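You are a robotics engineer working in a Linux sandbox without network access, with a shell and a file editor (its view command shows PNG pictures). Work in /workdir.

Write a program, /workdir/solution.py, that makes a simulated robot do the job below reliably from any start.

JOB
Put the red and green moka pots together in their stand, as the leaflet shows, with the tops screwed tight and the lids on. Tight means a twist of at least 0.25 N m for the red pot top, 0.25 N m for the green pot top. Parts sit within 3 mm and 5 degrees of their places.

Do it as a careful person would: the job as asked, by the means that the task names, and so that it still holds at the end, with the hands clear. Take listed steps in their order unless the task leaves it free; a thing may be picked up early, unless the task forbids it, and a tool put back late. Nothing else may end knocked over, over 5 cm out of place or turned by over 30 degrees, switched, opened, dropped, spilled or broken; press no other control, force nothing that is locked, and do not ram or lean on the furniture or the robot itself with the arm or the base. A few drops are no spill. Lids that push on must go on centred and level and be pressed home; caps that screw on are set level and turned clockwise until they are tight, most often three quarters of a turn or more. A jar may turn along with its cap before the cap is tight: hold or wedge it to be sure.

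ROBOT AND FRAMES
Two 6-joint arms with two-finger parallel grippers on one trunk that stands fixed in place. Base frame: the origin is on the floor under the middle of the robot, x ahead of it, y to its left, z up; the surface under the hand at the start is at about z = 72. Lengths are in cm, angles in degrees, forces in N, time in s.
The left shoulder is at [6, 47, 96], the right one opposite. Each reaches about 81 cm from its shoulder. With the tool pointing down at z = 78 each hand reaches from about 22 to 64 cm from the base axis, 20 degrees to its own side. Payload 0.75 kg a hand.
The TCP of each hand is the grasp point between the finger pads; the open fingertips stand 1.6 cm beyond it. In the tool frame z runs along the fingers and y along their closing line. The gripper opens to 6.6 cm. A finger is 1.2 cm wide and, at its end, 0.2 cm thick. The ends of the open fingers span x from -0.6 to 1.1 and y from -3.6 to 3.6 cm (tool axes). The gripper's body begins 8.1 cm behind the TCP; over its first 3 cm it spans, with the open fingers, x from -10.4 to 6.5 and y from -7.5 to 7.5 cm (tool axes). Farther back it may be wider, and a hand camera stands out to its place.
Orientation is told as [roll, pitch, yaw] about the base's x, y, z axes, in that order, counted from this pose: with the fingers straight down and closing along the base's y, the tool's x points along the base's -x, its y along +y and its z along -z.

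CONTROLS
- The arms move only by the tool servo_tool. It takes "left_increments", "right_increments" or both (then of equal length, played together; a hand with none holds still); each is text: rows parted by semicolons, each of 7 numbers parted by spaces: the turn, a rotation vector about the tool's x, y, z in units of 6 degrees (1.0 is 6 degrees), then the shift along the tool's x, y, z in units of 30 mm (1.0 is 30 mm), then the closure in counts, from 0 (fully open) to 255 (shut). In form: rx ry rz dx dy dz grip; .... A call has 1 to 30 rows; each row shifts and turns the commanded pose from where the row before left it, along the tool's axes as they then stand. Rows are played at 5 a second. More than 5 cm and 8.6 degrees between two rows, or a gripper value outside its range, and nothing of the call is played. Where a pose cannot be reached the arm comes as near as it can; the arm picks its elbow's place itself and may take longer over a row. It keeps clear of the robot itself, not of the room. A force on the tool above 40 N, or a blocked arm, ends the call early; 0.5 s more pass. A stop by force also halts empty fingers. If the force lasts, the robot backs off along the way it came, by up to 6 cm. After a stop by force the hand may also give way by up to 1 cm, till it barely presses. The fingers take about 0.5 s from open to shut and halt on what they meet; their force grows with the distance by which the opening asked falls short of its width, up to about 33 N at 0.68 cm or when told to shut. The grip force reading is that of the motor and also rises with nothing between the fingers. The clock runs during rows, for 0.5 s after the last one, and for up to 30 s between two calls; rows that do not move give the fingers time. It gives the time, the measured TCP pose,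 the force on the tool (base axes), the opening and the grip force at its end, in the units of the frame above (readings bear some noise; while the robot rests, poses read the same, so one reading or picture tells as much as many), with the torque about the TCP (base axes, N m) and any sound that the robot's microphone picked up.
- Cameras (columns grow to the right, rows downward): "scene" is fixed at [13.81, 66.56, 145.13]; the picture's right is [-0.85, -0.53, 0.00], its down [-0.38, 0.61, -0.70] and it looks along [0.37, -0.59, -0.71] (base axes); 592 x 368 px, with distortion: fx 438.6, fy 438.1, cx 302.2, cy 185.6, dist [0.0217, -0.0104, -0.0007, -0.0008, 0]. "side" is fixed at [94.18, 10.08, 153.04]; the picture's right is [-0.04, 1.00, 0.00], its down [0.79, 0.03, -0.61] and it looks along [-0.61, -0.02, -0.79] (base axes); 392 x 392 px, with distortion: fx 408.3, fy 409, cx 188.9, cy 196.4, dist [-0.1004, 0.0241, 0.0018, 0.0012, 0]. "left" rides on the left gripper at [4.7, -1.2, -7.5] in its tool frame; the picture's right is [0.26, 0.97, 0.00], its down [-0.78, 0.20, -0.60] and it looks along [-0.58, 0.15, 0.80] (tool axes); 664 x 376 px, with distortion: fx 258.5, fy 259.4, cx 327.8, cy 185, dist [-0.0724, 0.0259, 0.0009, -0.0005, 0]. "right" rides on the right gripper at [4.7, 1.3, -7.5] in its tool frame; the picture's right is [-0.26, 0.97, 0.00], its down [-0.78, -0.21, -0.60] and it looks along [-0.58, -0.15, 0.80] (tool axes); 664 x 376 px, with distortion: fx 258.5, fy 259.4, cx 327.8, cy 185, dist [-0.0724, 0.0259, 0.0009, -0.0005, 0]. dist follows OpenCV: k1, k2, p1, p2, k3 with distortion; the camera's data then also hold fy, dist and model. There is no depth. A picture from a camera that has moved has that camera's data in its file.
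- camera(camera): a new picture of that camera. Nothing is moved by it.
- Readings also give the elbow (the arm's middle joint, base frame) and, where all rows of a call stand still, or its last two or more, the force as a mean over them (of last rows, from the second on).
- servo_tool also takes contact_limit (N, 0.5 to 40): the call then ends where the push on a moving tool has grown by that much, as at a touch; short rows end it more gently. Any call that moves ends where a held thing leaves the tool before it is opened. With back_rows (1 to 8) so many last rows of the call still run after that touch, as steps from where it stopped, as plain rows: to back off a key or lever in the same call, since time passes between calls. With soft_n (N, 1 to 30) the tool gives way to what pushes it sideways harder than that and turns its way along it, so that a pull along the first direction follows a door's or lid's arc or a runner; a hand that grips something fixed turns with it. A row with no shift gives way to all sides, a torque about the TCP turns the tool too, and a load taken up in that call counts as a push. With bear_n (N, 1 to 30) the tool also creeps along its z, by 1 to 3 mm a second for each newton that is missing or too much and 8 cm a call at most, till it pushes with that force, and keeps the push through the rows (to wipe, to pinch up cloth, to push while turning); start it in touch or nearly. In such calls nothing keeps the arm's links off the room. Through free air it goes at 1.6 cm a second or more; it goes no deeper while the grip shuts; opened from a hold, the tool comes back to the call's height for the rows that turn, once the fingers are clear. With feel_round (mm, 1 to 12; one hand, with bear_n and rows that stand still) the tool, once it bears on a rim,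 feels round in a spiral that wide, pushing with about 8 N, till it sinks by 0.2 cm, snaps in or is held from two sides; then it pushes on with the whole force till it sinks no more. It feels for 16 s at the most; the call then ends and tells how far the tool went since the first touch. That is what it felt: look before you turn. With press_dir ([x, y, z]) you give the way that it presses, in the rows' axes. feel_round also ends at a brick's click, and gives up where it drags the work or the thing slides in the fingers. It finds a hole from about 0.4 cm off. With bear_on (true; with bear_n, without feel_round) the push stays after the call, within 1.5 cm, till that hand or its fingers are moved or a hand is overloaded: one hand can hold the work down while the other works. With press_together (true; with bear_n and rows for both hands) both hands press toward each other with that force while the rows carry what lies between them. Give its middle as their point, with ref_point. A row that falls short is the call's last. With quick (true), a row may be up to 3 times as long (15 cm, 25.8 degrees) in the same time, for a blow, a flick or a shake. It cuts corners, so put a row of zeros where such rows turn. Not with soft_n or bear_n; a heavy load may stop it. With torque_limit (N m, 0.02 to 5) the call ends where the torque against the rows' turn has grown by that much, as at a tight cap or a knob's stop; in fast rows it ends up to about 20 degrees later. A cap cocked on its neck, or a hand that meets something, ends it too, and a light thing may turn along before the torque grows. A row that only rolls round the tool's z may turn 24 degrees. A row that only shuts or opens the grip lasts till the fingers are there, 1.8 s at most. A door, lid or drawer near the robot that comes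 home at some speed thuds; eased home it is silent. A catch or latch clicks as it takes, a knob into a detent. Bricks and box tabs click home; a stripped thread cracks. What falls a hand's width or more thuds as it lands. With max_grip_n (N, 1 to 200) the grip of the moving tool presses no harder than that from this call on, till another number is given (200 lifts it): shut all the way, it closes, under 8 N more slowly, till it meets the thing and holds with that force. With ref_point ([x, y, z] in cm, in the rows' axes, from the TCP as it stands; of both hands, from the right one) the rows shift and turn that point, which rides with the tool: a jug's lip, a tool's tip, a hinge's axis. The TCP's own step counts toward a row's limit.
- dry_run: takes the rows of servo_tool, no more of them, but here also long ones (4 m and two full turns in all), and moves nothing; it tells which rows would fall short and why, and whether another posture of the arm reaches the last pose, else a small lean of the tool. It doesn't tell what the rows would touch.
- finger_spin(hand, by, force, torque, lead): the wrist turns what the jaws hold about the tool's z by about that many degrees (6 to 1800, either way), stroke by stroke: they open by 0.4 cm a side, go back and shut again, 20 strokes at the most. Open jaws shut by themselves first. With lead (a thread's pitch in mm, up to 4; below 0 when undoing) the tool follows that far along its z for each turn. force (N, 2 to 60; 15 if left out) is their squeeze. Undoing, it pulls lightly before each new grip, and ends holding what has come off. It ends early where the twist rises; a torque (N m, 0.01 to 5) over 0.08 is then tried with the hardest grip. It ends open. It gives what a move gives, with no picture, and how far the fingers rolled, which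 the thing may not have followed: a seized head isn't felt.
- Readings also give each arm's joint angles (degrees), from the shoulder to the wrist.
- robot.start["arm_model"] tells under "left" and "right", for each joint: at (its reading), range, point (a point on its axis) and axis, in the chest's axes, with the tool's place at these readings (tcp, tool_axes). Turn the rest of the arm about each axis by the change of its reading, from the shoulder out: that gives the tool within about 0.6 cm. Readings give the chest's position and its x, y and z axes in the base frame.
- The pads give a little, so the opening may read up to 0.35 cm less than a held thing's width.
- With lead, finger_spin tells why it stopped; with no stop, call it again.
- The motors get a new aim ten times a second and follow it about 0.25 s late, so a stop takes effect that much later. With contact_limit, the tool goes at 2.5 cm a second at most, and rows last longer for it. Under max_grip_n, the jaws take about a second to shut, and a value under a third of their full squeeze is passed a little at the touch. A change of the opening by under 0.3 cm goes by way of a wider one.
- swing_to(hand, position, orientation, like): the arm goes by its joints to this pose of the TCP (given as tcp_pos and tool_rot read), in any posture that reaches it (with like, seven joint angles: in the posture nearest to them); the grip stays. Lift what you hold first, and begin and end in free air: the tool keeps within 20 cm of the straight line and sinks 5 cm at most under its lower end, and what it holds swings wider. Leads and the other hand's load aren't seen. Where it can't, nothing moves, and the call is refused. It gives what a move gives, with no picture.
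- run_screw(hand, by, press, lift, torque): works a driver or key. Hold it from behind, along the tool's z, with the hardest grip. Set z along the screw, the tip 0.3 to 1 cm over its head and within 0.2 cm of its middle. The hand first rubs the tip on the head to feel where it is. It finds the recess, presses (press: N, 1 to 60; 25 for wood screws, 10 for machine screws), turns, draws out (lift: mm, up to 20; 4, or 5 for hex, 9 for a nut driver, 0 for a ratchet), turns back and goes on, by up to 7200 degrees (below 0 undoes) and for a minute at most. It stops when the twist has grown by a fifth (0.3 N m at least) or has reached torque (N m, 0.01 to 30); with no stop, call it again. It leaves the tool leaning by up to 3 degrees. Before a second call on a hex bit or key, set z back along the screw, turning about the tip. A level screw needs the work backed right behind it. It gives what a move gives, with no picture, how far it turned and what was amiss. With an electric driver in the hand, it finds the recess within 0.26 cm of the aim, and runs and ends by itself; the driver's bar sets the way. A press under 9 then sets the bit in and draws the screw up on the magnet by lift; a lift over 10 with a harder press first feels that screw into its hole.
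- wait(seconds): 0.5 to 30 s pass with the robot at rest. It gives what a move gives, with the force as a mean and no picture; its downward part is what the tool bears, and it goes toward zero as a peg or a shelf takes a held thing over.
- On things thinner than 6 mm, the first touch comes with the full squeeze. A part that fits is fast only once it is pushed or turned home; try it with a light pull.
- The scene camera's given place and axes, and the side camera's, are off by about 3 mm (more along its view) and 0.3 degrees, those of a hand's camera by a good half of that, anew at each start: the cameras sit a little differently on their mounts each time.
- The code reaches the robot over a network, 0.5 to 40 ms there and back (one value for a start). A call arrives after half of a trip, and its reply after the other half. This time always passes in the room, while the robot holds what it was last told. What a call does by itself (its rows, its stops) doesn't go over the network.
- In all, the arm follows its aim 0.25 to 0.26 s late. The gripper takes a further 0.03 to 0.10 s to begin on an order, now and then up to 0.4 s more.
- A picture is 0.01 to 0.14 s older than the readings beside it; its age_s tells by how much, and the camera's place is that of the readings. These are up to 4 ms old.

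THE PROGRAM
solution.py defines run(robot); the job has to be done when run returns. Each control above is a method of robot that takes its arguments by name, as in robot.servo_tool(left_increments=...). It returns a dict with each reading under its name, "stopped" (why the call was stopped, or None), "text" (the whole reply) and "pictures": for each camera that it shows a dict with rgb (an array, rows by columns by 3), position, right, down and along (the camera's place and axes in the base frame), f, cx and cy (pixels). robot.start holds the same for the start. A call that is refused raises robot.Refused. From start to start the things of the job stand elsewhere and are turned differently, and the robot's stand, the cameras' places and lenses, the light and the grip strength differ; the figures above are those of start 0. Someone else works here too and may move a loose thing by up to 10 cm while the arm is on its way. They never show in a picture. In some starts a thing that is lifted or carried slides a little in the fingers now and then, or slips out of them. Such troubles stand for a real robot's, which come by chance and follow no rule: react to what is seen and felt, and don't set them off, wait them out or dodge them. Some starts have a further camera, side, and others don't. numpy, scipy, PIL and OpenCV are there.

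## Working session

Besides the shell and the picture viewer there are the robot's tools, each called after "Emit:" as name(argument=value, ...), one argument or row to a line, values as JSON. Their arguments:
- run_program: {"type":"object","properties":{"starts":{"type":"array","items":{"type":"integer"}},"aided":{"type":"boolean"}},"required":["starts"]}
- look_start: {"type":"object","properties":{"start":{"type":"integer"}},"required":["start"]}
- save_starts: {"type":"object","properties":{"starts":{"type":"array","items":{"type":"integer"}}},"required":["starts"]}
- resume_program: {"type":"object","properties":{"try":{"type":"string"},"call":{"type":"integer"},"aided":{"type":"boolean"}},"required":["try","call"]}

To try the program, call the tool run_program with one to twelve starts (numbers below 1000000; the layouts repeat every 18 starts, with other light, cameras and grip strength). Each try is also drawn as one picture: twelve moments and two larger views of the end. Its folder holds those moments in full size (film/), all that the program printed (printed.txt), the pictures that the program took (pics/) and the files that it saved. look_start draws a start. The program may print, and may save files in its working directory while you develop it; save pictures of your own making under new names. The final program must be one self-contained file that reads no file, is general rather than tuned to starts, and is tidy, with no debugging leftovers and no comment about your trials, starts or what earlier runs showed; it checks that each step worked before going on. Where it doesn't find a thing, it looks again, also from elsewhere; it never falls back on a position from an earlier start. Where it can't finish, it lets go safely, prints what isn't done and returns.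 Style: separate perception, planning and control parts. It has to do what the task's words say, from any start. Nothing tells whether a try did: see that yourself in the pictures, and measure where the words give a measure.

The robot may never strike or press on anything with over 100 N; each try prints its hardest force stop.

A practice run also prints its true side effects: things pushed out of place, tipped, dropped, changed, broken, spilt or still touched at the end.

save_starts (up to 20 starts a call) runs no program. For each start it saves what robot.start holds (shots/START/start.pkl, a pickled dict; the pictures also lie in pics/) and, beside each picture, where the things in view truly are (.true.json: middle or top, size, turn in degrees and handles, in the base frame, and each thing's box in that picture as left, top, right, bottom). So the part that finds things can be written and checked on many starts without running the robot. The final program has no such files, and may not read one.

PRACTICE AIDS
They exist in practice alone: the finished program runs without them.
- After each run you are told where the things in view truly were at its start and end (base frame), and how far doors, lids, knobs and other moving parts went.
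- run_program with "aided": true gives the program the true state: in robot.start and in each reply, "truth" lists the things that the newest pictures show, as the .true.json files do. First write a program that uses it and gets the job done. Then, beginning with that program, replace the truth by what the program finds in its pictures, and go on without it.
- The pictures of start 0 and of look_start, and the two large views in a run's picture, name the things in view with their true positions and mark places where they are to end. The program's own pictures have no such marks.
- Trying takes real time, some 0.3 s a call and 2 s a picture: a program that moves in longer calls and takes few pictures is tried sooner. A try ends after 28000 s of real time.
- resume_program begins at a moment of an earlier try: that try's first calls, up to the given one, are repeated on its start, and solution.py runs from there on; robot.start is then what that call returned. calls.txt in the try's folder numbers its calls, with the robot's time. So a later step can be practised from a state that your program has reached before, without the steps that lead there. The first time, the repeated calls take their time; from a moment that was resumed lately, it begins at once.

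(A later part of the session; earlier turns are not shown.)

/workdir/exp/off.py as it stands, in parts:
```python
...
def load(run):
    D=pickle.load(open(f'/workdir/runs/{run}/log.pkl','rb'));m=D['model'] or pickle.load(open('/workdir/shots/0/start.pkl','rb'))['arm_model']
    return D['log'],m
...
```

```bash
cd /workdir; cat src/c_calib.py; grep -n "roll \|press\|SETBACK" runs/028_start78/log.txt | tail -40 | cut -c1-220
```

```text
# ======================================================================================
# Perception: where the hands truly are
# ======================================================================================

EDGE_WEIGHT = 0.5  # of a point on an edge, whose errors are shared with its neighbours


class Calibration:
    """What an arm's readings are off by: its joints' zeros and its camera's seat."""

    SPREAD = np.r_[rad([1.0, 1.0, 1.0, 3.0, 3.0, 3.0]), [0.17] * 3, rad([0.17] * 3)]

    def __init__(self, chain):
        self.chain, self.values = chain, np.zeros(12)

    @property
    def offsets(self):
        return self.values[:6]

    def tool(self, joints):
        return self.chain.pose(joints + self.offsets)

    def place(self, view):
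        """Sets the view's camera pose. Returns how that pose changes with the values."""
        tool, jacobian, _ = self.chain.state(view.joints + self.offsets)
        view.tool = tool
        view.camera = Pose(tool.to_world(view.mount.point + self.values[6:9]),
                           tool.axes @ turn(self.values[9:]) @ view.mount.axes)
        jacobian[:3] += np.cross(jacobian[3:].T, view.camera.point - tool.point).T
        return np.hstack([jacobian, np.kron(np.eye(2), tool.axes)])


def find_features(view):
    """Undistorted places and descriptors of the distinct spots in a view."""
    grey = (np.sqrt(cv2.cvtColor(view.rgb, cv2.COLOR_RGB2GRAY) / 255) * 255).astype(np.uint8)
    mask = cv2.erode(view.free.astype(np.uint8), np.ones((9, 9), np.uint8))
    sift = cv2.SIFT_create(nfeatures=1500, contrastThreshold=0.015, enable_precise_upscale=True)
    spots, descriptors = sift.detectAndCompute(grey, mask)
    if len(spots) < 2:
        return np.zeros((2, 2)), np.zeros((2, 128), np.float32)
    return view.undistort([spot.pt for spot in spots]), np.sqrt(descriptors / descriptors.sum(1, keepdims=True))


def match_features(first, second):
    """Index pairs of the spots that two views share."""
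    likeness = first[1] @ second[1].T
    ours, theirs = np.arange(len(likeness)), likeness.argmax(1)
    best, mutual = likeness[ours, theirs], likeness.argmax(0)[theirs] == ours
    likeness[ours, theirs] = 0
    pairs = np.c_[ours, theirs][mutual & (1 - best < 0.5 * (1 - likeness.max(1)))]
    if len(pairs) < 12:
        return []
    _, agree = cv2.findEssentialMat(first[0][pairs[:, 0]], second[0][pairs[:, 1]], np.eye(3),
                                    cv2.RANSAC, 0.999, 0.004)
    return pairs[agree.ravel() > 0] if agree is not None and agree.sum() >= 12 else []


def find_tracks(views):
    """Spots seen in three or more views: for each sighting its spot, its view and its place."""
    features = [find_features(view) for view in views]
    owner = np.concatenate([[i] * len(places) for i, (places, _) in enumerate(features)])
    first = np.searchsorted(owner, np.arange(len(views)))
    links = np.array([(first[i] + ours, first[j] + theirs) for i in range(len(views)) for j in range(i)
                      for ours, theirs in match_features(features[i], features[j])]).reshape(-1, 2)
    graph = sparse.coo_matrix((np.ones(len(links)), links.T), (len(owner),) * 2)
    count, spot = csgraph.connected_components(graph, directed=False)
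    sightings = np.bincount(spot)
    distinct_views = np.bincount(np.unique(np.c_[spot, owner], axis=0)[:, 0], minlength=count)
    keep = ((sightings >= 3) & (sightings == distinct_views))[spot]
    places = np.vstack([places for places, _ in features])
    return np.unique(spot[keep], return_inverse=True)[1], owner[keep], places[keep]


def calibrate(views, calibrations):
    """Fits the arms' calibrations so that the views agree on the spots that they share.

    Returns how firmly that fixes the calibrations' values, as an information matrix.
    """
    sides = list(calibrations)
    prior = np.tile(1 / Calibration.SPREAD ** 2, len(sides))
    spot, owner, places = find_tracks(views)
    if len(spot) == 0:
        return np.diag(prior)
    gather = sparse.csr_matrix((np.ones(len(spot)), (spot, np.arange(len(spot)))))

    def per_spot(values):
        return (gather @ values.reshape(len(spot), -1)).reshape(-1, *values.shape[1:])

    def cameras():
        slopes = np.zeros((len(views), 6, len(sides), 12))
        for slope, view in zip(slopes, views):
            slope[:, sides.index(view.side)] = calibrations[view.side].place(view)
        return (np.array([view.camera.point for view in views])[owner],
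                np.array([view.camera.axes for view in views])[owner],
                slopes.reshape(len(views), 6, -1)[owner])

    def triangulate(centres, axes):
        rays = np.einsum("nij,nj->ni", axes, np.c_[places, np.ones(len(places))])
        rays /= norm(rays, axis=1)[:, None]
        across = np.eye(3) - rays[:, :, None] * rays[:, None]
        guess = centres + 35.0 * rays
        return np.linalg.solve(per_spot(across + 1e-4 * np.eye(3)),
                               per_spot(across @ centres[..., None] + 1e-4 * guess[..., None]))[..., 0]

    focal = views[0].focal[0]
    for round_ in range(26):
        centres, axes, slopes = cameras()
        if round_ in (0, 4, 8):
            points = triangulate(centres, axes)
        offset = points[spot] - centres
        local = np.einsum("nji,nj->ni", axes, offset)
        depth = np.maximum(local[:, 2:], 1.0)
        miss = (local[:, :2] / depth - places) * focal
        weight = (local[:, 2] > 4) / (1 + (miss ** 2).sum(1) / max(0.6, 30 * 0.75 ** round_) ** 2) / 0.6
        by_local = np.concatenate([np.tile(np.eye(2), (len(spot), 1, 1)), (-local[:, :2] / depth)[..., None]], 2)
        by_point = by_local @ axes.transpose(0, 2, 1) * (focal * weight / depth[:, 0])[:, None, None]
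        by_values = np.concatenate([-by_point, np.cross(by_point, offset[:, None])], 2) @ slopes
        weighted = (miss * weight[:, None])[..., None]
        transposed = by_point.transpose(0, 2, 1)
        inverse = np.linalg.inv(per_spot(transposed @ by_point) + 1e-3 * np.eye(3))
        coupling, pull = per_spot(transposed @ by_values), per_spot(transposed @ weighted)
        rows, shared = by_values.reshape(-1, len(prior)), (inverse @ coupling).reshape(-1, len(prior))
        values = np.concatenate([calibrations[side].values for side in sides])
        information = rows.T @ rows - coupling.reshape(shared.shape).T @ shared + np.diag(prior)
        step = -np.linalg.solve(information, rows.T @ weighted.ravel() - shared.T @ pull.ravel() + prior * values)
        points -= (inverse @ (pull + coupling @ step[:, None]))[..., 0]
        for side, part in zip(sides, (values + step).reshape(-1, 12)):
            calibrations[side].values = part
    cameras()
    return information


def refine(views, calibrations, information, things):
    """Fits the calibrations and the things' places together, to the things' edges in the views.

    The things stay upright and keep their heights over one another.
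    """
    sides, count = list(calibrations), len(information)
    prior = np.diag(np.r_[np.zeros(count), 1.0, 100.0, np.tile([1.0, 1.0, 100.0], len(things))])
    prior[:count, :count] = information
    total = np.zeros(len(prior))  # the change so far: values, height, bleed, each thing's x, y and yaw
    for reach in (4, 2.5, 1.5, 1.5):
        blocks, traces = [], []
        for view in views:
            by_values, first = calibrations[view.side].place(view), 12 * sides.index(view.side)
            for i, thing in enumerate(things):
                points = thing.pose.to_world(thing.outline.points)
                if view.sees(points).mean() < 0.3:
                    continue
                trace = view.trace(points, thing.outline.tangents @ thing.pose.axes.T, reach)
                block, slope = np.zeros((len(points), len(prior))), trace.slope
                block[:, first:first + 12] = -np.c_[slope, np.cross(points - view.camera.point, slope)] @ by_values
                block[:, count:count + 2] = np.c_[slope[:, 2], -trace.sign]
                block[:, count + 2 + 3 * i:][:, :3] = np.c_[slope[:, :2], np.cross(points - thing.pose.point, slope)[:, 2]]
                blocks.append(block)
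                traces.append(trace)
        rows, strength = np.vstack(blocks), np.concatenate([trace.strength for trace in traces])
        offset = np.concatenate([trace.offset for trace in traces]) - rows[:, count + 1] * total[count + 1]
        step = np.zeros(len(prior))
        for _ in range(3):
            weighted = rows.T * edge_weights(strength, offset - rows @ step, reach) * EDGE_WEIGHT
            step = np.linalg.solve(weighted @ rows + prior, weighted @ offset - prior @ total)
        total += step
        for side, change in zip(sides, step[:count].reshape(-1, 12)):
            calibrations[side].values += change
        for thing, (x, y, yaw) in zip(things, step[count + 2:].reshape(-1, 3)):
            thing.pose = thing.pose.turned(UP * yaw, thing.pose.point).shifted([x, y, step[count]])
    for view in views:
        calibrations[view.side].place(view)


369:  roll 7 did -7 {'rest': 3} # 1095 p [37.29 -1.86 83.03] F [12.6, 1.6, 33.0] M [-1.39, -0.26, -0.49] w 5.08 32.3 tilt 1.8 
370:  roll 7 did -6 {'rest': 3} # 1096 p [37.26 -1.89 83.02] F [8.7, -5.8, 29.9] M [-1.08, -0.5, -0.58] w 5.08 31.9 tilt 1.8 
371:  roll 7 did -8 {'rest': 3} # 1097 p [37.22 -1.91 83.04] F [1.9, -16.9, 25.9] M [-0.99, -0.66, -0.46] w 5.08 31.5 tilt 1.8 
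372:  roll 7 did -6 {'rest': 3} # 1098 p [37.27 -1.93 83.05] F [3.6, -13.7, 25.4] M [-1.06, -0.58, -0.65] w 5.08 32.0 tilt 1.7 
379:  press 20.0 2 p [37.58 -1.7  83.03] F [-3.6, -3.6, 21.2] M [0.01, -0.09, -0.07] w 5.04 31.6 tilt 0.5
380:  roll 7 did -6 {'rest': 3} # 1136 p [37.37 -1.69 83.02] F [1.9, -7.9, 25.9] M [-0.5, -0.56, -0.24] w 5.04 31.0 tilt 0.9 
381:  roll 7 did -6 {'rest': 3} # 1137 p [37.31 -1.75 82.99] F [6.2, -0.9, 30.1] M [-0.74, -0.44, -0.44] w 4.99 30.0 tilt 1.0 
382:  roll 7 did -7 {'rest': 3} # 1138 p [37.28 -1.77 82.99] F [3.1, -3.5, 28.4] M [-0.93, -0.66, -0.31] w 4.99 30.1 tilt 1.0 
383:  roll 7 did -7 {'rest': 3} # 1139 p [37.31 -1.79 83.01] F [4.9, -3.2, 27.6] M [-0.97, -0.65, -0.52] w 4.99 29.4 tilt 1.0 
384:  roll 7 did -2 {'rest': 3} # 1140 p [37.31 -1.79 83.01] F [3.9, -5.3, 27.2] M [-0.68, -0.55, -0.69] w 4.99 30.2 tilt 1.0 
385:  roll 7 did -2 {'rest': 3} # 1141 p [37.3  -1.78 83.01] F [2.9, -9.0, 25.1] M [-0.69, -0.51, -0.34] w 4.99 29.7 tilt 0.9 
386:  roll 7 did -1 {'rest': 3} # 1142 p [37.26 -1.72 83.  ] F [-3.5, -17.9, 22.9] M [-0.06, -0.25, -0.25] w 4.99 30.2 tilt 0.8 
387:  roll 7 did -0 {'rest': 3} # 1144 p [37.25 -1.64 83.02] F [-1.1, -23.6, 24.0] M [-0.28, -0.28, -0.17] w 4.99 30.5 tilt 0.7 
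388:  roll 7 did -0 {'rest': 3} # 1145 p [37.23 -1.56 83.01] F [3.3, -18.1, 24.0] M [-0.51, -0.1, -0.1] w 4.99 29.6 tilt 0.6 
389:  roll 7 did -0 {'rest': 3} # 1146 p [37.2  -1.49 83.02] F [6.8, -14.3, 26.1] M [-0.36, -0.1, -0.11] w 4.99 30.3 tilt 0.7 
390:  roll 7 did -0 {'rest': 3} # 1147 p [37.15 -1.44 83.03] F [5.0, -15.4, 27.7] M [-0.33, -0.05, -0.12] w 4.99 30.3 tilt 0.9 
397:  press 20.0 3 p [37.46 -1.37 83.01] F [-1.2, -2.2, 24.9] M [-0.07, 0.0, -0.04] w 5.04 31.2 tilt 0.1
398:  roll 7 did -5 {'rest': 3} # 1184 p [37.36 -1.34 82.99] F [4.0, -5.0, 26.6] M [-0.52, -0.69, -0.37] w 5.04 31.5 tilt 0.2 
399:  roll 7 did -3 {'rest': 3} # 1185 p [37.33 -1.33 83.  ] F [6.4, -0.2, 27.9] M [-0.59, -0.69, -0.53] w 5.04 30.8 tilt 0.3 
400:  roll 7 did -1 {'rest': 3} # 1186 p [37.29 -1.32 83.  ] F [2.5, -10.6, 24.1] M [-0.11, -0.56, -0.25] w 5.04 31.3 tilt 0.2 
401:  roll 7 did -0 {'rest': 3} # 1187 p [37.26 -1.26 82.99] F [11.4, 2.2, 30.1] M [-0.46, 0.05, -0.16] w 5.04 30.8 tilt 0.1 
402:  roll 7 did -0 {'rest': 3} # 1188 p [37.2  -1.19 82.99] F [4.9, -8.1, 26.2] M [0.06, -0.05, -0.12] w 5.04 31.5 tilt 0.6 
403:  roll 7 did -0 {'rest': 3} # 1189 p [37.16 -1.19 83.  ] F [3.9, -11.4, 24.3] M [0.09, -0.13, -0.11] w 5.04 31.4 tilt 0.6 
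404:  roll 7 did -0 {'rest': 3} # 1190 p [37.06 -1.14 83.04] F [5.7, -7.0, 28.7] M [0.13, 0.11, -0.05] w 5.04 30.6 tilt 1.2 
405:  roll 7 did -0 {'rest': 3} # 1192 p [37.12 -0.92 83.05] F [-1.5, -24.2, 26.0] M [-0.28, -0.2, 0.01] w 5.04 31.0 tilt 1.5 
406:  roll 7 did -0 {'rest': 3} # 1193 p [37.14 -0.83 83.06] F [6.9, -10.5, 32.3] M [-0.53, 0.14, -0.03] w 5.04 31.0 tilt 1.5 
407:  roll 7 did 0 {'rest': 3} # 1194 p [37.06 -0.75 83.06] F [4.8, -16.3, 32.0] M [-0.43, 0.19, -0.13] w 5.04 30.5 tilt 2.1 
408:  roll 7 did -0 {'rest': 3} # 1195 p [36.98 -0.69 83.1 ] F [-0.1, -23.3, 25.7] M [-0.12, -0.21, -0.1] w 5.04 30.8 tilt 2.5 
415:  press 20.0 3 p [37.09 -1.17 82.6 ] F [-2.3, -3.8, 24.0] M [0.14, -0.19, 0.0] w 5.09 31.5 tilt 0.3
416:  roll 7 did -5 {'rest': 3} # 1233 p [36.95 -1.2  82.59] F [7.9, -0.3, 29.2] M [-0.55, -0.53, -0.44] w 5.08 32.2 tilt 0.6 
417:  roll 7 did -2 {'rest': 3} # 1234 p [36.95 -1.2  82.59] F [9.6, 1.0, 30.2] M [-0.54, -0.62, -0.68] w 5.08 32.6 tilt 0.6 
418:  roll 7 did -1 {'rest': 3} # 1235 p [36.92 -1.19 82.59] F [3.7, -9.6, 26.3] M [0.0, -0.42, -0.25] w 5.08 31.5 tilt 0.6 
419:  roll 7 did -0 {'rest': 3} # 1236 p [36.9  -1.15 82.59] F [6.1, -5.5, 28.2] M [-0.28, -0.03, -0.32] w 5.08 32.3 tilt 0.6 
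420:  roll 7 did -0 {'rest': 3} # 1237 p [36.86 -1.1  82.61] F [1.5, -15.1, 22.2] M [0.26, -0.19, -0.19] w 5.08 32.3 tilt 0.7 
421:  roll 7 did -0 {'rest': 3} # 1238 p [36.84 -1.05 82.6 ] F [16.0, 6.2, 33.2] M [-0.14, 0.25, -0.14] w 5.08 32.7 tilt 0.8 
422:  roll 7 did -0 {'rest': 3} # 1239 p [36.76 -1.03 82.66] F [3.4, -13.1, 26.8] M [0.38, -0.08, -0.16] w 5.08 32.3 tilt 1.2 
423:  roll 7 did -0 {'rest': 3} # 1241 p [36.78 -0.83 82.66] F [-2.7, -27.1, 27.4] M [-0.15, -0.3, -0.01] w 5.08 31.8 tilt 1.4 
424:  roll 7 did 0 {'rest': 3} # 1242 p [36.73 -0.77 82.68] F [-0.3, -25.3, 27.7] M [-0.04, -0.2, -0.09] w 5.08 32.2 tilt 1.8 
425:  roll 7 did 0 {'rest': 3} # 1243 p [36.68 -0.68 82.66] F [-0.9, -27.1, 27.0] M [-0.08, -0.2, -0.11] w 5.08 31.6 tilt 2.3 
426:  roll 7 did -0 {'rest': 3} # 1244 p [36.65 -0.64 82.66] F [6.6, -15.1, 30.1] M [-0.43, 0.02, -0.17] w 5.08 32.1 tilt 2.4 
```

```bash
cd /workdir; sed -n 335,368p runs/028_start78/log.txt | cut -c1-230; for s in 72 73 77 81 82 83 79; do echo == $s; grep -h "pick .* top\|roll [0-9][0-9][0-9]" runs/028_start$s/log.txt | cut -c1-150; done; python3 - <<'E'
import pickle
m=pickle.load(open('/workdir/shots/0/start.pkl','rb'))['arm_model']
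for s in m:
    print(s, m[s]['axis'], m[s]['range'], m[s]['at'])
E
```

```text
  roll 332 did -2 {'torque_limit': 0.12} # 1025 p [38.34 -2.54 83.06] F [1.7, 2.1, 3.5] M [-0.09, 0.09, 0.08] w 5.06 32.1 tilt 0.2 stopped in row 2 (right hand): the torque grew by the amount asked; the commanded pose is 
  press 20.0 3 p [38.37 -2.52 83.02] F [-6.6, -7.5, 20.9] M [-0.02, -0.23, -0.04] w 5.05 31.8 tilt 0.3
  roll 7 did -6 {'rest': 3} # 1030 p [38.29 -2.48 83.01] F [4.9, -3.6, 24.6] M [-0.5, -0.9, -0.18] w 5.04 31.3 tilt 0.3 
  roll 7 did -1 {'rest': 3} # 1031 p [38.24 -2.44 83.01] F [0.7, -9.9, 23.2] M [-0.4, -0.91, -0.05] w 5.04 32.2 tilt 0.4 
  roll 7 did -0 {'rest': 3} # 1032 p [38.15 -2.37 83.01] F [11.2, 2.2, 27.3] M [-0.54, -0.28, -0.2] w 5.04 32.2 tilt 0.2 
  roll 7 did -0 {'rest': 3} # 1033 p [38.11 -2.35 83.01] F [11.5, 1.0, 27.0] M [-0.45, -0.11, -0.16] w 5.04 31.0 tilt 0.2 
  roll 7 did 0 {'rest': 3} # 1034 p [38.06 -2.29 83.02] F [4.2, -9.5, 25.6] M [0.14, 0.01, -0.12] w 5.04 31.7 tilt 0.4 
  roll 7 did -0 {'rest': 3} # 1035 p [38.01 -2.25 83.04] F [12.1, -0.3, 26.3] M [-0.08, 0.13, -0.2] w 5.04 31.6 tilt 0.8 
  roll 7 did -0 {'rest': 3} # 1036 p [37.97 -2.22 83.04] F [8.2, -4.8, 24.9] M [-0.07, 0.05, -0.14] w 5.04 32.1 tilt 1.0 
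  roll 7 did -0 {'rest': 3} # 1038 p [38.01 -2.02 83.08] F [-0.6, -24.2, 24.3] M [-0.17, -0.26, -0.03] w 5.04 31.6 tilt 1.2 
  roll 7 did 0 {'rest': 3} # 1039 p [37.96 -1.93 83.07] F [-1.1, -25.4, 24.7] M [-0.23, -0.12, -0.12] w 5.04 31.8 tilt 1.6 
  roll 7 did -0 {'rest': 3} # 1040 p [37.93 -1.86 83.06] F [4.4, -14.7, 26.8] M [-0.42, 0.09, -0.25] w 5.02 31.3 tilt 1.9 
  roll 7 did 0 {'rest': 3} # 1041 p [37.87 -1.82 83.08] F [7.9, -11.3, 29.5] M [-0.56, 0.11, -0.23] w 5.02 31.8 tilt 2.4 
  grip (6.6,) p [38.   -1.57 83.19] F [1.9, 1.4, 0.8] M [-0.08, 0.15, -0.02] w 6.59 0.1 
  rise 11 [-0.1  -0.1   4.76] 
  [90 #1057] screw/look_at_top small top [38.25 -2.16 79.25] d [-0.25  0.3   0.  ] tilt [0.1 0.1] sup 0.88 seen 1.00  | true [38.2 -1.8 79.2] off [ 0.   -0.38  0.05] t0 y-99.0
  settle True 1 [-0.02  0.1  -4.75] [ 0.14 -0.14  0.41]
  sink left 0.00 13 [-0.02  0.1 ] p [38.28 -2.24 83.26] F [1.3, 1.5, 2.8] M [-0.14, 0.15, -0.01] w 6.59 0.0
  grip (0.0, 200) p [38.28 -2.22 83.2 ] F [3.3, 3.0, 7.9] M [-0.26, 0.22, 0.0] w 5.04 31.8 
  press 11.0 1 p [38.29 -2.22 83.17] F [7.3, 7.7, 16.7] M [-0.16, 0.16, 0.03] w 5.04 32.3 tilt 0.2
  roll 221 did -4 {'torque_limit': 0.12} # 1075 p [38.21 -2.3  83.06] F [-3.5, -7.2, -0.4] M [0.17, -0.03, 0.02] w 4.97 31.0 tilt 0.4 stopped in row 3 (right hand): the torque grew by the amount asked; the commanded pose is 
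  press 20.0 4 p [38.26 -2.28 82.98] F [4.3, 5.0, 27.5] M [-0.19, 0.09, -0.03] w 4.97 31.4 tilt 0.4
  roll 7 did -7 {'rest': 3} # 1081 p [38.19 -2.19 83.  ] F [4.5, -8.9, 21.8] M [0.1, -0.86, -0.08] w 4.97 30.5 tilt 0.2 
  roll 7 did -6 {'rest': 3} # 1082 p [38.18 -2.16 83.02] F [3.1, -9.2, 22.5] M [0.04, -0.79, -0.2] w 4.97 31.4 tilt 0.3 
  roll 7 did -6 {'rest': 3} # 1083 p [38.19 -2.08 83.02] F [0.0, -14.0, 21.1] M [0.22, -0.69, -0.39] w 4.97 31.0 tilt 0.3 
  roll 7 did -7 {'rest': 3} # 1084 p [38.21 -2.03 83.01] F [6.1, -2.8, 22.5] M [0.08, -0.39, -0.35] w 4.97 31.0 tilt 0.4 
  roll 7 did -7 {'rest': 3} # 1085 p [38.18 -2.01 83.02] F [1.3, -12.3, 19.8] M [0.14, -0.55, -0.26] w 4.97 31.2 tilt 0.5 
  roll 7 did -7 {'rest': 3} # 1086 p [38.16 -1.95 83.01] F [8.4, -0.5, 25.1] M [-0.14, -0.39, -0.41] w 4.97 31.0 tilt 0.6 
  roll 7 did -7 {'rest': 3} # 1087 p [38.15 -1.96 83.02] F [13.4, 7.2, 29.0] M [-0.68, 0.05, -0.5] w 4.97 30.8 tilt 0.7 
  roll 7 did -6 {'rest': 3} # 1089 p [37.9  -1.88 83.02] F [2.1, -12.6, 22.4] M [-0.12, -0.35, -0.4] w 4.97 30.8 tilt 1.2 
  roll 7 did -7 {'rest': 3} # 1090 p [37.86 -1.85 83.02] F [8.2, -5.6, 26.3] M [-0.69, -0.2, -0.38] w 4.97 31.2 tilt 1.3 
  roll 7 did -6 {'rest': 3} # 1091 p [37.8  -1.81 83.04] F [6.3, -7.3, 24.9] M [-0.43, -0.17, -0.55] w 4.97 30.6 tilt 1.3 
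  roll 7 did -7 {'rest': 3} # 1092 p [37.69 -1.8  83.01] F [9.8, -1.0, 27.9] M [-0.75, -0.19, -0.6] w 5.03 31.7 tilt 1.3 
  roll 7 did -6 {'rest': 3} # 1094 p [37.47 -1.78 83.03] F [10.6, -5.1, 30.4] M [-0.97, -0.45, -0.49] w 5.09 31.4 tilt 1.6 
== 72
pick large top left lean 0 yaw -4->-40 cost 0.1 spot None
  [64 #479] step/pick large top [43.92 30.36 73.29] d [-0.   -0.01  0.02] tilt [0.2 0.1] sup 0.87 seen 1.00  | true [44.2 30.1 73.2] off [-0.28  0.26 
  roll 329 did 329 {'torque_limit': 0.12} # 561 p [42.09 16.09 83.51] F [-5.3, 4.1, 11.7] M [-0.17, -0.25, -0.02] w 5.86 30.7 tilt 0.4 
  roll 331 did 227 {'torque_limit': 0.12} # 606 p [42.04 16.1  83.47] F [-3.7, 3.7, -2.6] M [-0.09, -0.19, -0.02] w 5.76 28.7 tilt 0.1 stopped in row 
  roll 268 did 267 {} # 659 p [42.18 16.21 83.52] F [-5.3, 4.3, 0.8] M [-0.25, -0.1, 0.11] w 5.77 30.4 tilt 0.4 
pick small top right lean 21 yaw 13->54 cost 3.6 spot None
  [73 #719] step/pick small top [ 44.49 -11.63  73.24] d [0.05 0.05 0.02] tilt [0. 0.] sup 0.83 seen 1.00  | true [ 44.5 -11.9  73.2] off [-0.01  0.27
  roll 287 did 287 {'torque_limit': 0.12} # 802 p [42.33  4.32 82.74] F [3.4, -5.3, 13.3] M [0.21, 0.09, 0.0] w 4.99 29.7 tilt 0.3 
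  roll 331 did 268 {'torque_limit': 0.12} # 841 p [42.33  4.33 82.57] F [-9.0, 9.4, -2.7] M [-0.22, -0.2, -0.05] w 5.07 30.3 tilt 0.6 stopped in row 5
  roll 266 did 2 {'torque_limit': 0.12} # 872 p [42.37  4.4  82.59] F [-9.9, 11.4, -1.7] M [-0.14, -0.16, 0.0] w 5.05 29.5 tilt 0.8 stopped in row 2 (
== 73
pick large top left lean 0 yaw -7->-44 cost 0.0 spot None
  [58 #456] step/pick large top [53.25 32.96 73.29] d [-0.02 -0.03  0.06] tilt [-0.4  0.3] sup 0.78 seen 1.00  | true [53.3 32.5 73.2] off [-0.04  0.4
  roll 331 did 330 {'torque_limit': 0.12} # 541 p [40.32 13.75 83.73] F [2.1, -4.1, 9.3] M [0.15, 0.21, 0.05] w 5.77 32.7 tilt 0.1 
  roll 223 did 221 {'torque_limit': 0.12} # 582 p [40.22 13.91 83.6 ] F [1.4, -1.0, 2.3] M [0.18, 0.07, -0.1] w 5.85 33.3 tilt 0.3 stopped in row 29 (
  roll 330 did 2 {'torque_limit': 0.12} # 621 p [40.22 13.89 83.47] F [0.5, -1.5, 0.8] M [0.1, 0.05, -0.1] w 5.87 33.1 tilt 0.2 stopped in row 2 (left
  roll 177 did 175 {} # 633 p [40.23 13.93 83.44] F [3.4, -3.2, 0.6] M [-0.12, 0.01, 0.14] w 5.84 32.9 tilt 0.2 
pick small top right lean 12 yaw -6->55 cost 2.1 spot None
  [66 #654] step/pick small top [44.39 -9.78 73.28] d [ 0.02 -0.06  0.03] tilt [-0.1  0.5] sup 0.79 seen 0.99  | true [ 44.  -10.1  73.2] off [0.41 0.
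  roll 284 did 284 {'torque_limit': 0.12} # 733 p [40.72  2.08 83.01] F [1.2, -1.5, 12.0] M [0.22, 0.11, 0.03] w 5.08 32.5 tilt 0.3 
  roll 330 did 277 {'torque_limit': 0.12} # 776 p [40.64  2.07 82.7 ] F [4.4, -4.9, 2.5] M [0.27, 0.18, -0.06] w 5.05 32.5 tilt 0.5 stopped in row 6 (
  roll 269 did 5 {'torque_limit': 0.12} # 812 p [40.6   2.06 82.58] F [4.8, -4.6, 3.4] M [0.14, 0.22, -0.14] w 5.07 32.7 tilt 0.8 stopped in row 3 (le
  roll 203 did 202 {} # 829 p [40.8   2.27 82.67] F [-3.2, 4.1, -1.3] M [-0.04, -0.11, -0.01] w 5.01 30.4 tilt 0.9 
== 77
pick large top left lean 0 yaw -41->-40 cost 0.1 spot None
  [58 #506] step/pick large top [52.53 29.25 73.26] d [-0.03 -0.06  0.03] tilt [0.1 0.3] sup 0.79 seen 1.00  | true [53.  29.1 73.2] off [-0.5   0.18 
  roll 331 did 331 {'torque_limit': 0.12} # 592 p [43.22 15.73 83.54] F [-3.9, 2.9, 11.0] M [-0.23, -0.33, 0.06] w 5.78 21.4 tilt 0.3 
  roll 214 did 214 {'torque_limit': 0.12} # 633 p [43.11 15.9  83.34] F [6.6, -5.7, 14.9] M [0.31, -0.04, 0.16] w 5.87 20.5 tilt 0.1 
  roll 331 did 8 {'torque_limit': 0.12} # 674 p [43.09 15.84 83.35] F [3.3, -3.6, 1.9] M [0.23, 0.19, -0.08] w 5.86 21.0 tilt 0.3 stopped in row 3 (le
  roll 178 did 177 {} # 686 p [43.19 15.94 83.4 ] F [-2.2, 1.8, 0.4] M [-0.01, 0.07, 0.06] w 5.86 20.9 tilt 0.6 
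pick small top right lean 21 yaw 63->53 cost 3.9 spot None
  [66 #707] step/pick small top [ 45.1  -10.07  73.18] d [-0.04  0.05  0.04] tilt [ 0.2 -0.5] sup 0.90 seen 1.00  | true [ 45.4 -10.1  73.2] off [-0.2
  roll 306 did 305 {'torque_limit': 0.12} # 789 p [43.25  4.27 82.68] F [-7.7, 7.8, 9.8] M [-0.16, -0.29, 0.07] w 5.09 20.5 tilt 0.3 
  roll 331 did 254 {'torque_limit': 0.12} # 826 p [43.36  4.16 82.51] F [-4.6, 6.1, -0.7] M [-0.14, -0.1, -0.06] w 5.07 20.7 tilt 0.5 stopped in row 3
  roll 246 did 245 {} # 885 p [43.22  4.51 82.53] F [1.4, -2.1, 2.2] M [0.2, 0.11, 0.06] w 5.02 20.4 tilt 0.9 
== 81
pick large top left lean 0 yaw -80->-40 cost 0.8 spot None
  [58 #477] step/pick large top [58.25 37.87 73.34] d [ 0.02 -0.05  0.02] tilt [-0.1  0.4] sup 0.84 seen 1.00  | true [58.6 37.2 73.2] off [-0.33  0.6
  roll 330 did 329 {'torque_limit': 0.12} # 569 p [42.4  16.34 83.8 ] F [-4.6, 4.0, 11.5] M [-0.32, -0.15, 0.07] w 5.84 32.6 tilt 0.4 
  roll 215 did 214 {'torque_limit': 0.12} # 610 p [42.53 16.29 83.74] F [0.7, -1.3, 11.6] M [0.0, -0.18, 0.08] w 5.79 32.2 tilt 0.0 
  roll 332 did 7 {'torque_limit': 0.12} # 651 p [42.41 16.45 83.78] F [-4.1, 3.5, -0.2] M [-0.18, -0.09, -0.12] w 5.87 32.8 tilt 0.2 stopped in row 3 
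  roll 217 did 213 {} # 676 p [44.37 18.71 83.64] F [-1.4, 6.4, 11.6] M [0.61, 0.22, 0.88] w 5.33 29.3 tilt 2.4 
  roll 115 did 115 {} # 728 p [46.27 18.61 83.74] F [0.6, -0.3, 4.7] M [0.17, -0.05, 0.16] w 5.86 33.0 tilt 0.2 
pick small top right lean 27 yaw 14->55 cost 6.3 spot None
  [73 #750] step/pick small top [45.19 -8.45 73.35] d [0.09 0.13 0.02] tilt [-0.3 -0.1] sup 0.85 seen 1.00  | true [45.  -8.9 73.2] off [0.19 0.45 0.1
  roll 284 did 284 {'torque_limit': 0.12} # 834 p [43.47  6.82 82.91] F [-3.4, 2.9, 13.6] M [-0.46, -0.24, 0.12] w 5.0 32.5 tilt 0.4 
  roll 330 did 313 {'torque_limit': 0.12} # 873 p [43.4   6.84 82.75] F [-2.7, 2.8, 0.8] M [-0.01, -0.1, -0.14] w 5.05 32.1 tilt 0.2 stopped in row 12
  roll 223 did 2 {'torque_limit': 0.12} # 905 p [43.37  6.9  82.75] F [-7.9, 7.2, -1.9] M [-0.15, -0.22, -0.04] w 5.06 32.5 tilt 0.4 stopped in row 2 
  roll 111 did 110 {} # 930 p [43.64  7.52 82.85] F [-4.4, 5.5, 4.0] M [0.17, 0.18, 0.23] w 5.0 30.1 tilt 1.3 
  roll 240 did 239 {} # 968 p [43.76  7.43 83.04] F [-1.8, 2.2, -1.2] M [-0.11, -0.02, 0.07] w 5.11 32.3 tilt 0.3 
== 82
pick large top left lean 0 yaw -2->-40 cost 0.0 spot None
  [56 #459] step/pick large top [40.07 33.41 73.16] d [-0.   -0.02  0.  ] tilt [0.2 0.2] sup 0.80 seen 0.97  | true [40.  33.  73.2] off [ 0.07  0.41 
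  roll 331 did 330 {'torque_limit': 0.12} # 546 p [41.67 17.16 83.66] F [-1.2, 1.3, 10.5] M [-0.32, -0.12, 0.05] w 5.77 32.4 tilt 0.2 
  roll 227 did 222 {'torque_limit': 0.12} # 585 p [41.59 17.31 83.46] F [-4.5, 3.9, -2.3] M [-0.19, -0.18, -0.06] w 5.79 32.8 tilt 0.5 stopped in row 
  roll 329 did 1 {'torque_limit': 0.12} # 624 p [41.53 17.34 83.57] F [-3.7, 3.0, -2.6] M [-0.21, -0.17, 0.01] w 5.85 32.5 tilt 0.1 stopped in row 2 (
  roll 280 did 280 {} # 639 p [41.66 17.55 83.36] F [-3.9, 0.8, -1.2] M [-0.13, -0.15, 0.0] w 5.79 30.8 tilt 0.2 
pick small top right lean 0 yaw 8->62 cost 4.3 spot [30.45 -1.51 73.14]
  [65 #698] step/pick small top [39.89 -8.29 73.14] d [-0.51  0.19  0.  ] tilt [-0.  0.] sup 0.02 seen 0.97 NONE | true [33.  -6.4 73.2] off [ 6.89 -1
pick small top left lean 9 yaw -23->-49 cost 1.6 spot None
  [71 #710] step/pick small top [33.57 -6.07 73.15] d [ 0.16 -0.15 -0.01] tilt [0.  0.3] sup 0.84 seen 1.00  | true [33.  -6.4 73.2] off [ 0.57  0.31 
  roll 223 did 223 {'torque_limit': 0.12} # 788 p [42.44  5.37 82.97] F [-0.4, 0.3, 12.1] M [-0.01, -0.01, 0.05] w 5.02 32.8 tilt 0.3 
  roll 331 did 330 {'torque_limit': 0.12} # 824 p [42.39  5.4  82.54] F [-7.7, 6.9, 11.3] M [-0.24, -0.26, 0.21] w 5.05 32.9 tilt 0.5 
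  roll 208 did 3 {'torque_limit': 0.12} # 867 p [42.29  5.41 82.79] F [-2.4, 2.8, -0.9] M [-0.16, -0.08, -0.01] w 5.02 33.3 tilt 0.4 stopped in row 2 
  roll 219 did 218 {} # 940 p [42.86  6.13 82.57] F [-6.3, 6.0, -2.0] M [-0.21, -0.13, 0.04] w 5.02 32.7 tilt 0.2 
== 83
pick large top left lean 0 yaw -80->-31 cost 0.6 spot None
  [56 #411] step/pick large top [53.76 38.81 73.12] d [ 0.01 -0.05  0.06] tilt [0.1 0.5] sup 0.73 seen 1.00  | true [53.6 39.  73.2] off [ 0.17 -0.19 
  roll 329 did 328 {'torque_limit': 0.12} # 492 p [45.7  22.84 83.71] F [-3.5, 2.7, 13.6] M [-0.29, -0.2, 0.11] w 5.78 32.8 tilt 0.3 
  roll 216 did 216 {'torque_limit': 0.12} # 532 p [45.53 22.92 83.32] F [-1.8, 0.1, 11.9] M [-0.23, -0.11, 0.19] w 5.85 33.6 tilt 0.4 
  roll 330 did 6 {'torque_limit': 0.12} # 573 p [45.51 22.95 83.37] F [-2.1, 2.3, 2.7] M [-0.19, 0.04, -0.17] w 5.85 32.9 tilt 0.2 stopped in row 3 (l
  roll 189 did 187 {} # 585 p [45.46 22.98 83.27] F [0.2, -1.7, 1.3] M [-0.02, 0.23, 0.11] w 5.81 32.7 tilt 0.3 
pick small top right lean 6 yaw 8->63 cost 4.5 spot [33.1   5.16 73.06]
  [64 #606] step/pick small top [45.04 -4.08 73.1 ] d [ 0.   -0.01  0.03] tilt [-0.   0.2] sup 0.85 seen 1.00  | true [45.  -4.  73.2] off [ 0.04 -0.0
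pick small top left lean 0 yaw -117->-42 cost 0.5 spot None
  [68 #654] step/pick small top [33.38  4.94 73.26] d [-0.06 -0.32  0.22] tilt [0.3 0.6] sup 0.75 seen 1.00  | true [33.2  5.3 73.2] off [ 0.2  -0.35 
  roll 329 did 328 {'torque_limit': 0.12} # 736 p [45.66 11.09 82.71] F [-2.9, 3.0, 13.0] M [-0.11, -0.02, 0.03] w 4.99 31.2 tilt 0.3 
  roll 217 did 216 {'torque_limit': 0.12} # 782 p [45.58 11.13 82.62] F [-4.2, 4.0, 11.8] M [-0.23, 0.1, 0.19] w 5.08 32.7 tilt 0.2 
  roll 330 did 9 {'torque_limit': 0.12} # 816 p [45.56 11.06 82.48] F [3.9, -5.0, 5.3] M [-0.06, 0.12, -0.17] w 5.06 32.8 tilt 0.5 stopped in row 3 (l
  roll 153 did 153 {} # 833 p [45.74 11.38 82.5 ] F [1.9, -2.7, -1.6] M [0.07, 0.01, 0.03] w 5.06 32.7 tilt 0.7 
== 79
pick large top left lean 0 yaw -57->-41 cost 0.2 spot None
  [63 #535] step/pick large top [54.98 31.78 73.21] d [-0.   -0.03  0.02] tilt [0.  0.2] sup 0.84 seen 1.00  | true [55.6 31.5 73.2] off [-0.63  0.26 
pick large top left lean 0 yaw -51->-42 cost 0.0 spot None
  [67 #586] step/pick large top [42.42 14.99 80.09] d [ 0.02  0.04 -0.01] tilt [-0.   0.3] sup 0.83 seen 1.00  | true [43.  14.8 80. ] off [-0.56  0.1
left [[0.0, 0.0, -1.0], [0.794, 0.6079, 0.0], [0.0, 0.0, 0.0], [0.794, 0.6079, 0.0], [-0.6023, 0.7867, 0.1355], [0.7941, 0.6079, 0.0005], [0.009, -0.0126, 0.9999]] [[-175.0, 175.0], [-104.0, 70.0], [0.0, 0.0], [2.0, 178.0], [-175.0, 175.0], [-105.0, 126.0], [-175.0, 175.0]] [52.56, 20.52, 0.01, 77.27, -0.03, 83.1, 52.46]
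right [[0.0, 0.0, 1.0], [-0.6753, 0.7376, 0.0], [0.0, 0.0, 0.0], [-0.6753, 0.7376, 0.0], [0.7275, 0.6661, -0.1643], [-0.6752, 0.7377, 0.0009], [-0.01, -0.0079, -0.9999]] [[-175.0, 175.0], [-104.0, 70.0], [0.0, 0.0], [2.0, 178.0], [-175.0, 175.0], [-105.0, 126.0], [-175.0, 175.0]] [42.48, 15.36, 0.0, 84.09, 0.05, 81.27, 42.28]
```

```bash
cd /workdir; cat exp/rel.py | head -30; python3 exp/rel.py 028 | cut -c1-200; tail -5 runs/028_start72/printed.txt
```

```text
import pickle,sys,glob
for d in sorted(sum((glob.glob(f'/workdir/runs/{r}*') for r in sys.argv[1:]),[])):
    try: D=pickle.load(open(d+'/log.pkl','rb'))
    except Exception as e: continue
    for top,boiler,z in (('red pot top','large boiler',79),('green pot top','small boiler',78.3)):
        out=[];first=None;tot=0;last=None
        for e in D['log']:
            T=e['truth']
            if top in T and boiler in T and z<T[top]['foot_top_z'][0]<z+1.3 and abs(T[top]['centre'][0]-T[boiler]['centre'][0])<2 and abs(T[top]['centre'][1]-T[boiler]['centre'][1])<2:
                r=(T[boiler]['yaw']-T[top]['yaw'])%360
                if last is not None: tot+=(r-last+15)%360-15
                if last is None or abs(r-last)>0: out.append('%d(%.1f,#%d)'%(tot,T[top]['foot_top_z'][0],e['n']))
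                last=r
        if out: print(d[-11:],top[:5],' '.join(out))
028_start72 red p 0(80.0,#537) 327(79.8,#579) 572(79.6,#637) 571(79.6,#716) 572(79.6,#903) 571(79.6,#960) 572(79.6,#1044)
028_start72 green 0(79.2,#770) 285(79.0,#820) 550(78.8,#856) 570(78.8,#903) 575(78.8,#960) 576(78.8,#1001)
028_start73 red p 0(80.0,#516) 328(79.8,#559) 546(79.6,#600) 568(79.6,#651)
028_start73 green 0(79.2,#709) 281(79.0,#752) 547(78.8,#792) 574(78.8,#845)
028_start75 red p 0(80.0,#568) 330(79.8,#613) 549(79.6,#657) 574(79.6,#713) 573(79.6,#751)
028_start75 green 0(79.2,#860) 325(79.0,#897) 542(78.8,#932) 575(78.8,#985) 579(78.7,#1036) 578(78.7,#1070)
028_start77 red p 0(80.0,#565) 330(79.8,#610) 544(79.6,#651) 569(79.6,#704) 570(79.6,#857) 569(79.6,#997)
028_start77 green 0(79.2,#761) 301(79.0,#808) 564(78.8,#857) 565(78.8,#902) 564(78.8,#938) 565(78.8,#1052)
028_start78 red p 0(80.0,#749) 325(79.8,#791) 545(79.6,#831) 568(79.6,#879)
028_start78 green 0(79.2,#937) -3(79.2,#989) -4(79.2,#1211)
028_start79 red p 0(80.0,#584)
028_start81 red p 0(80.0,#543) 326(79.8,#587) 539(79.6,#628) 575(79.6,#694) 576(79.6,#747) 575(79.6,#946)
028_start81 green 0(79.2,#808) 282(79.0,#851) 552(78.8,#889) 576(78.8,#946)
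028_start82 red p 0(80.0,#523) 329(79.8,#564) 550(79.6,#603) 570(79.6,#657) 571(79.6,#695) 570(79.6,#768) 571(79.6,#840) 570(79.6,#906)
028_start82 green 0(79.2,#768) 221(79.0,#805) 546(78.8,#840) 576(78.8,#906) 579(78.7,#956)
028_start83 red p 0(80.0,#467) 327(79.8,#510) 542(79.6,#551) 567(79.6,#603)
028_start83 green 0(79.2,#706) 324(79.0,#755) 538(78.8,#800) 570(78.8,#849)
Setback: the fingers missed the stand
Both pots are put together.
calls 1097 pics 93 t 2003.2 real 2704
```

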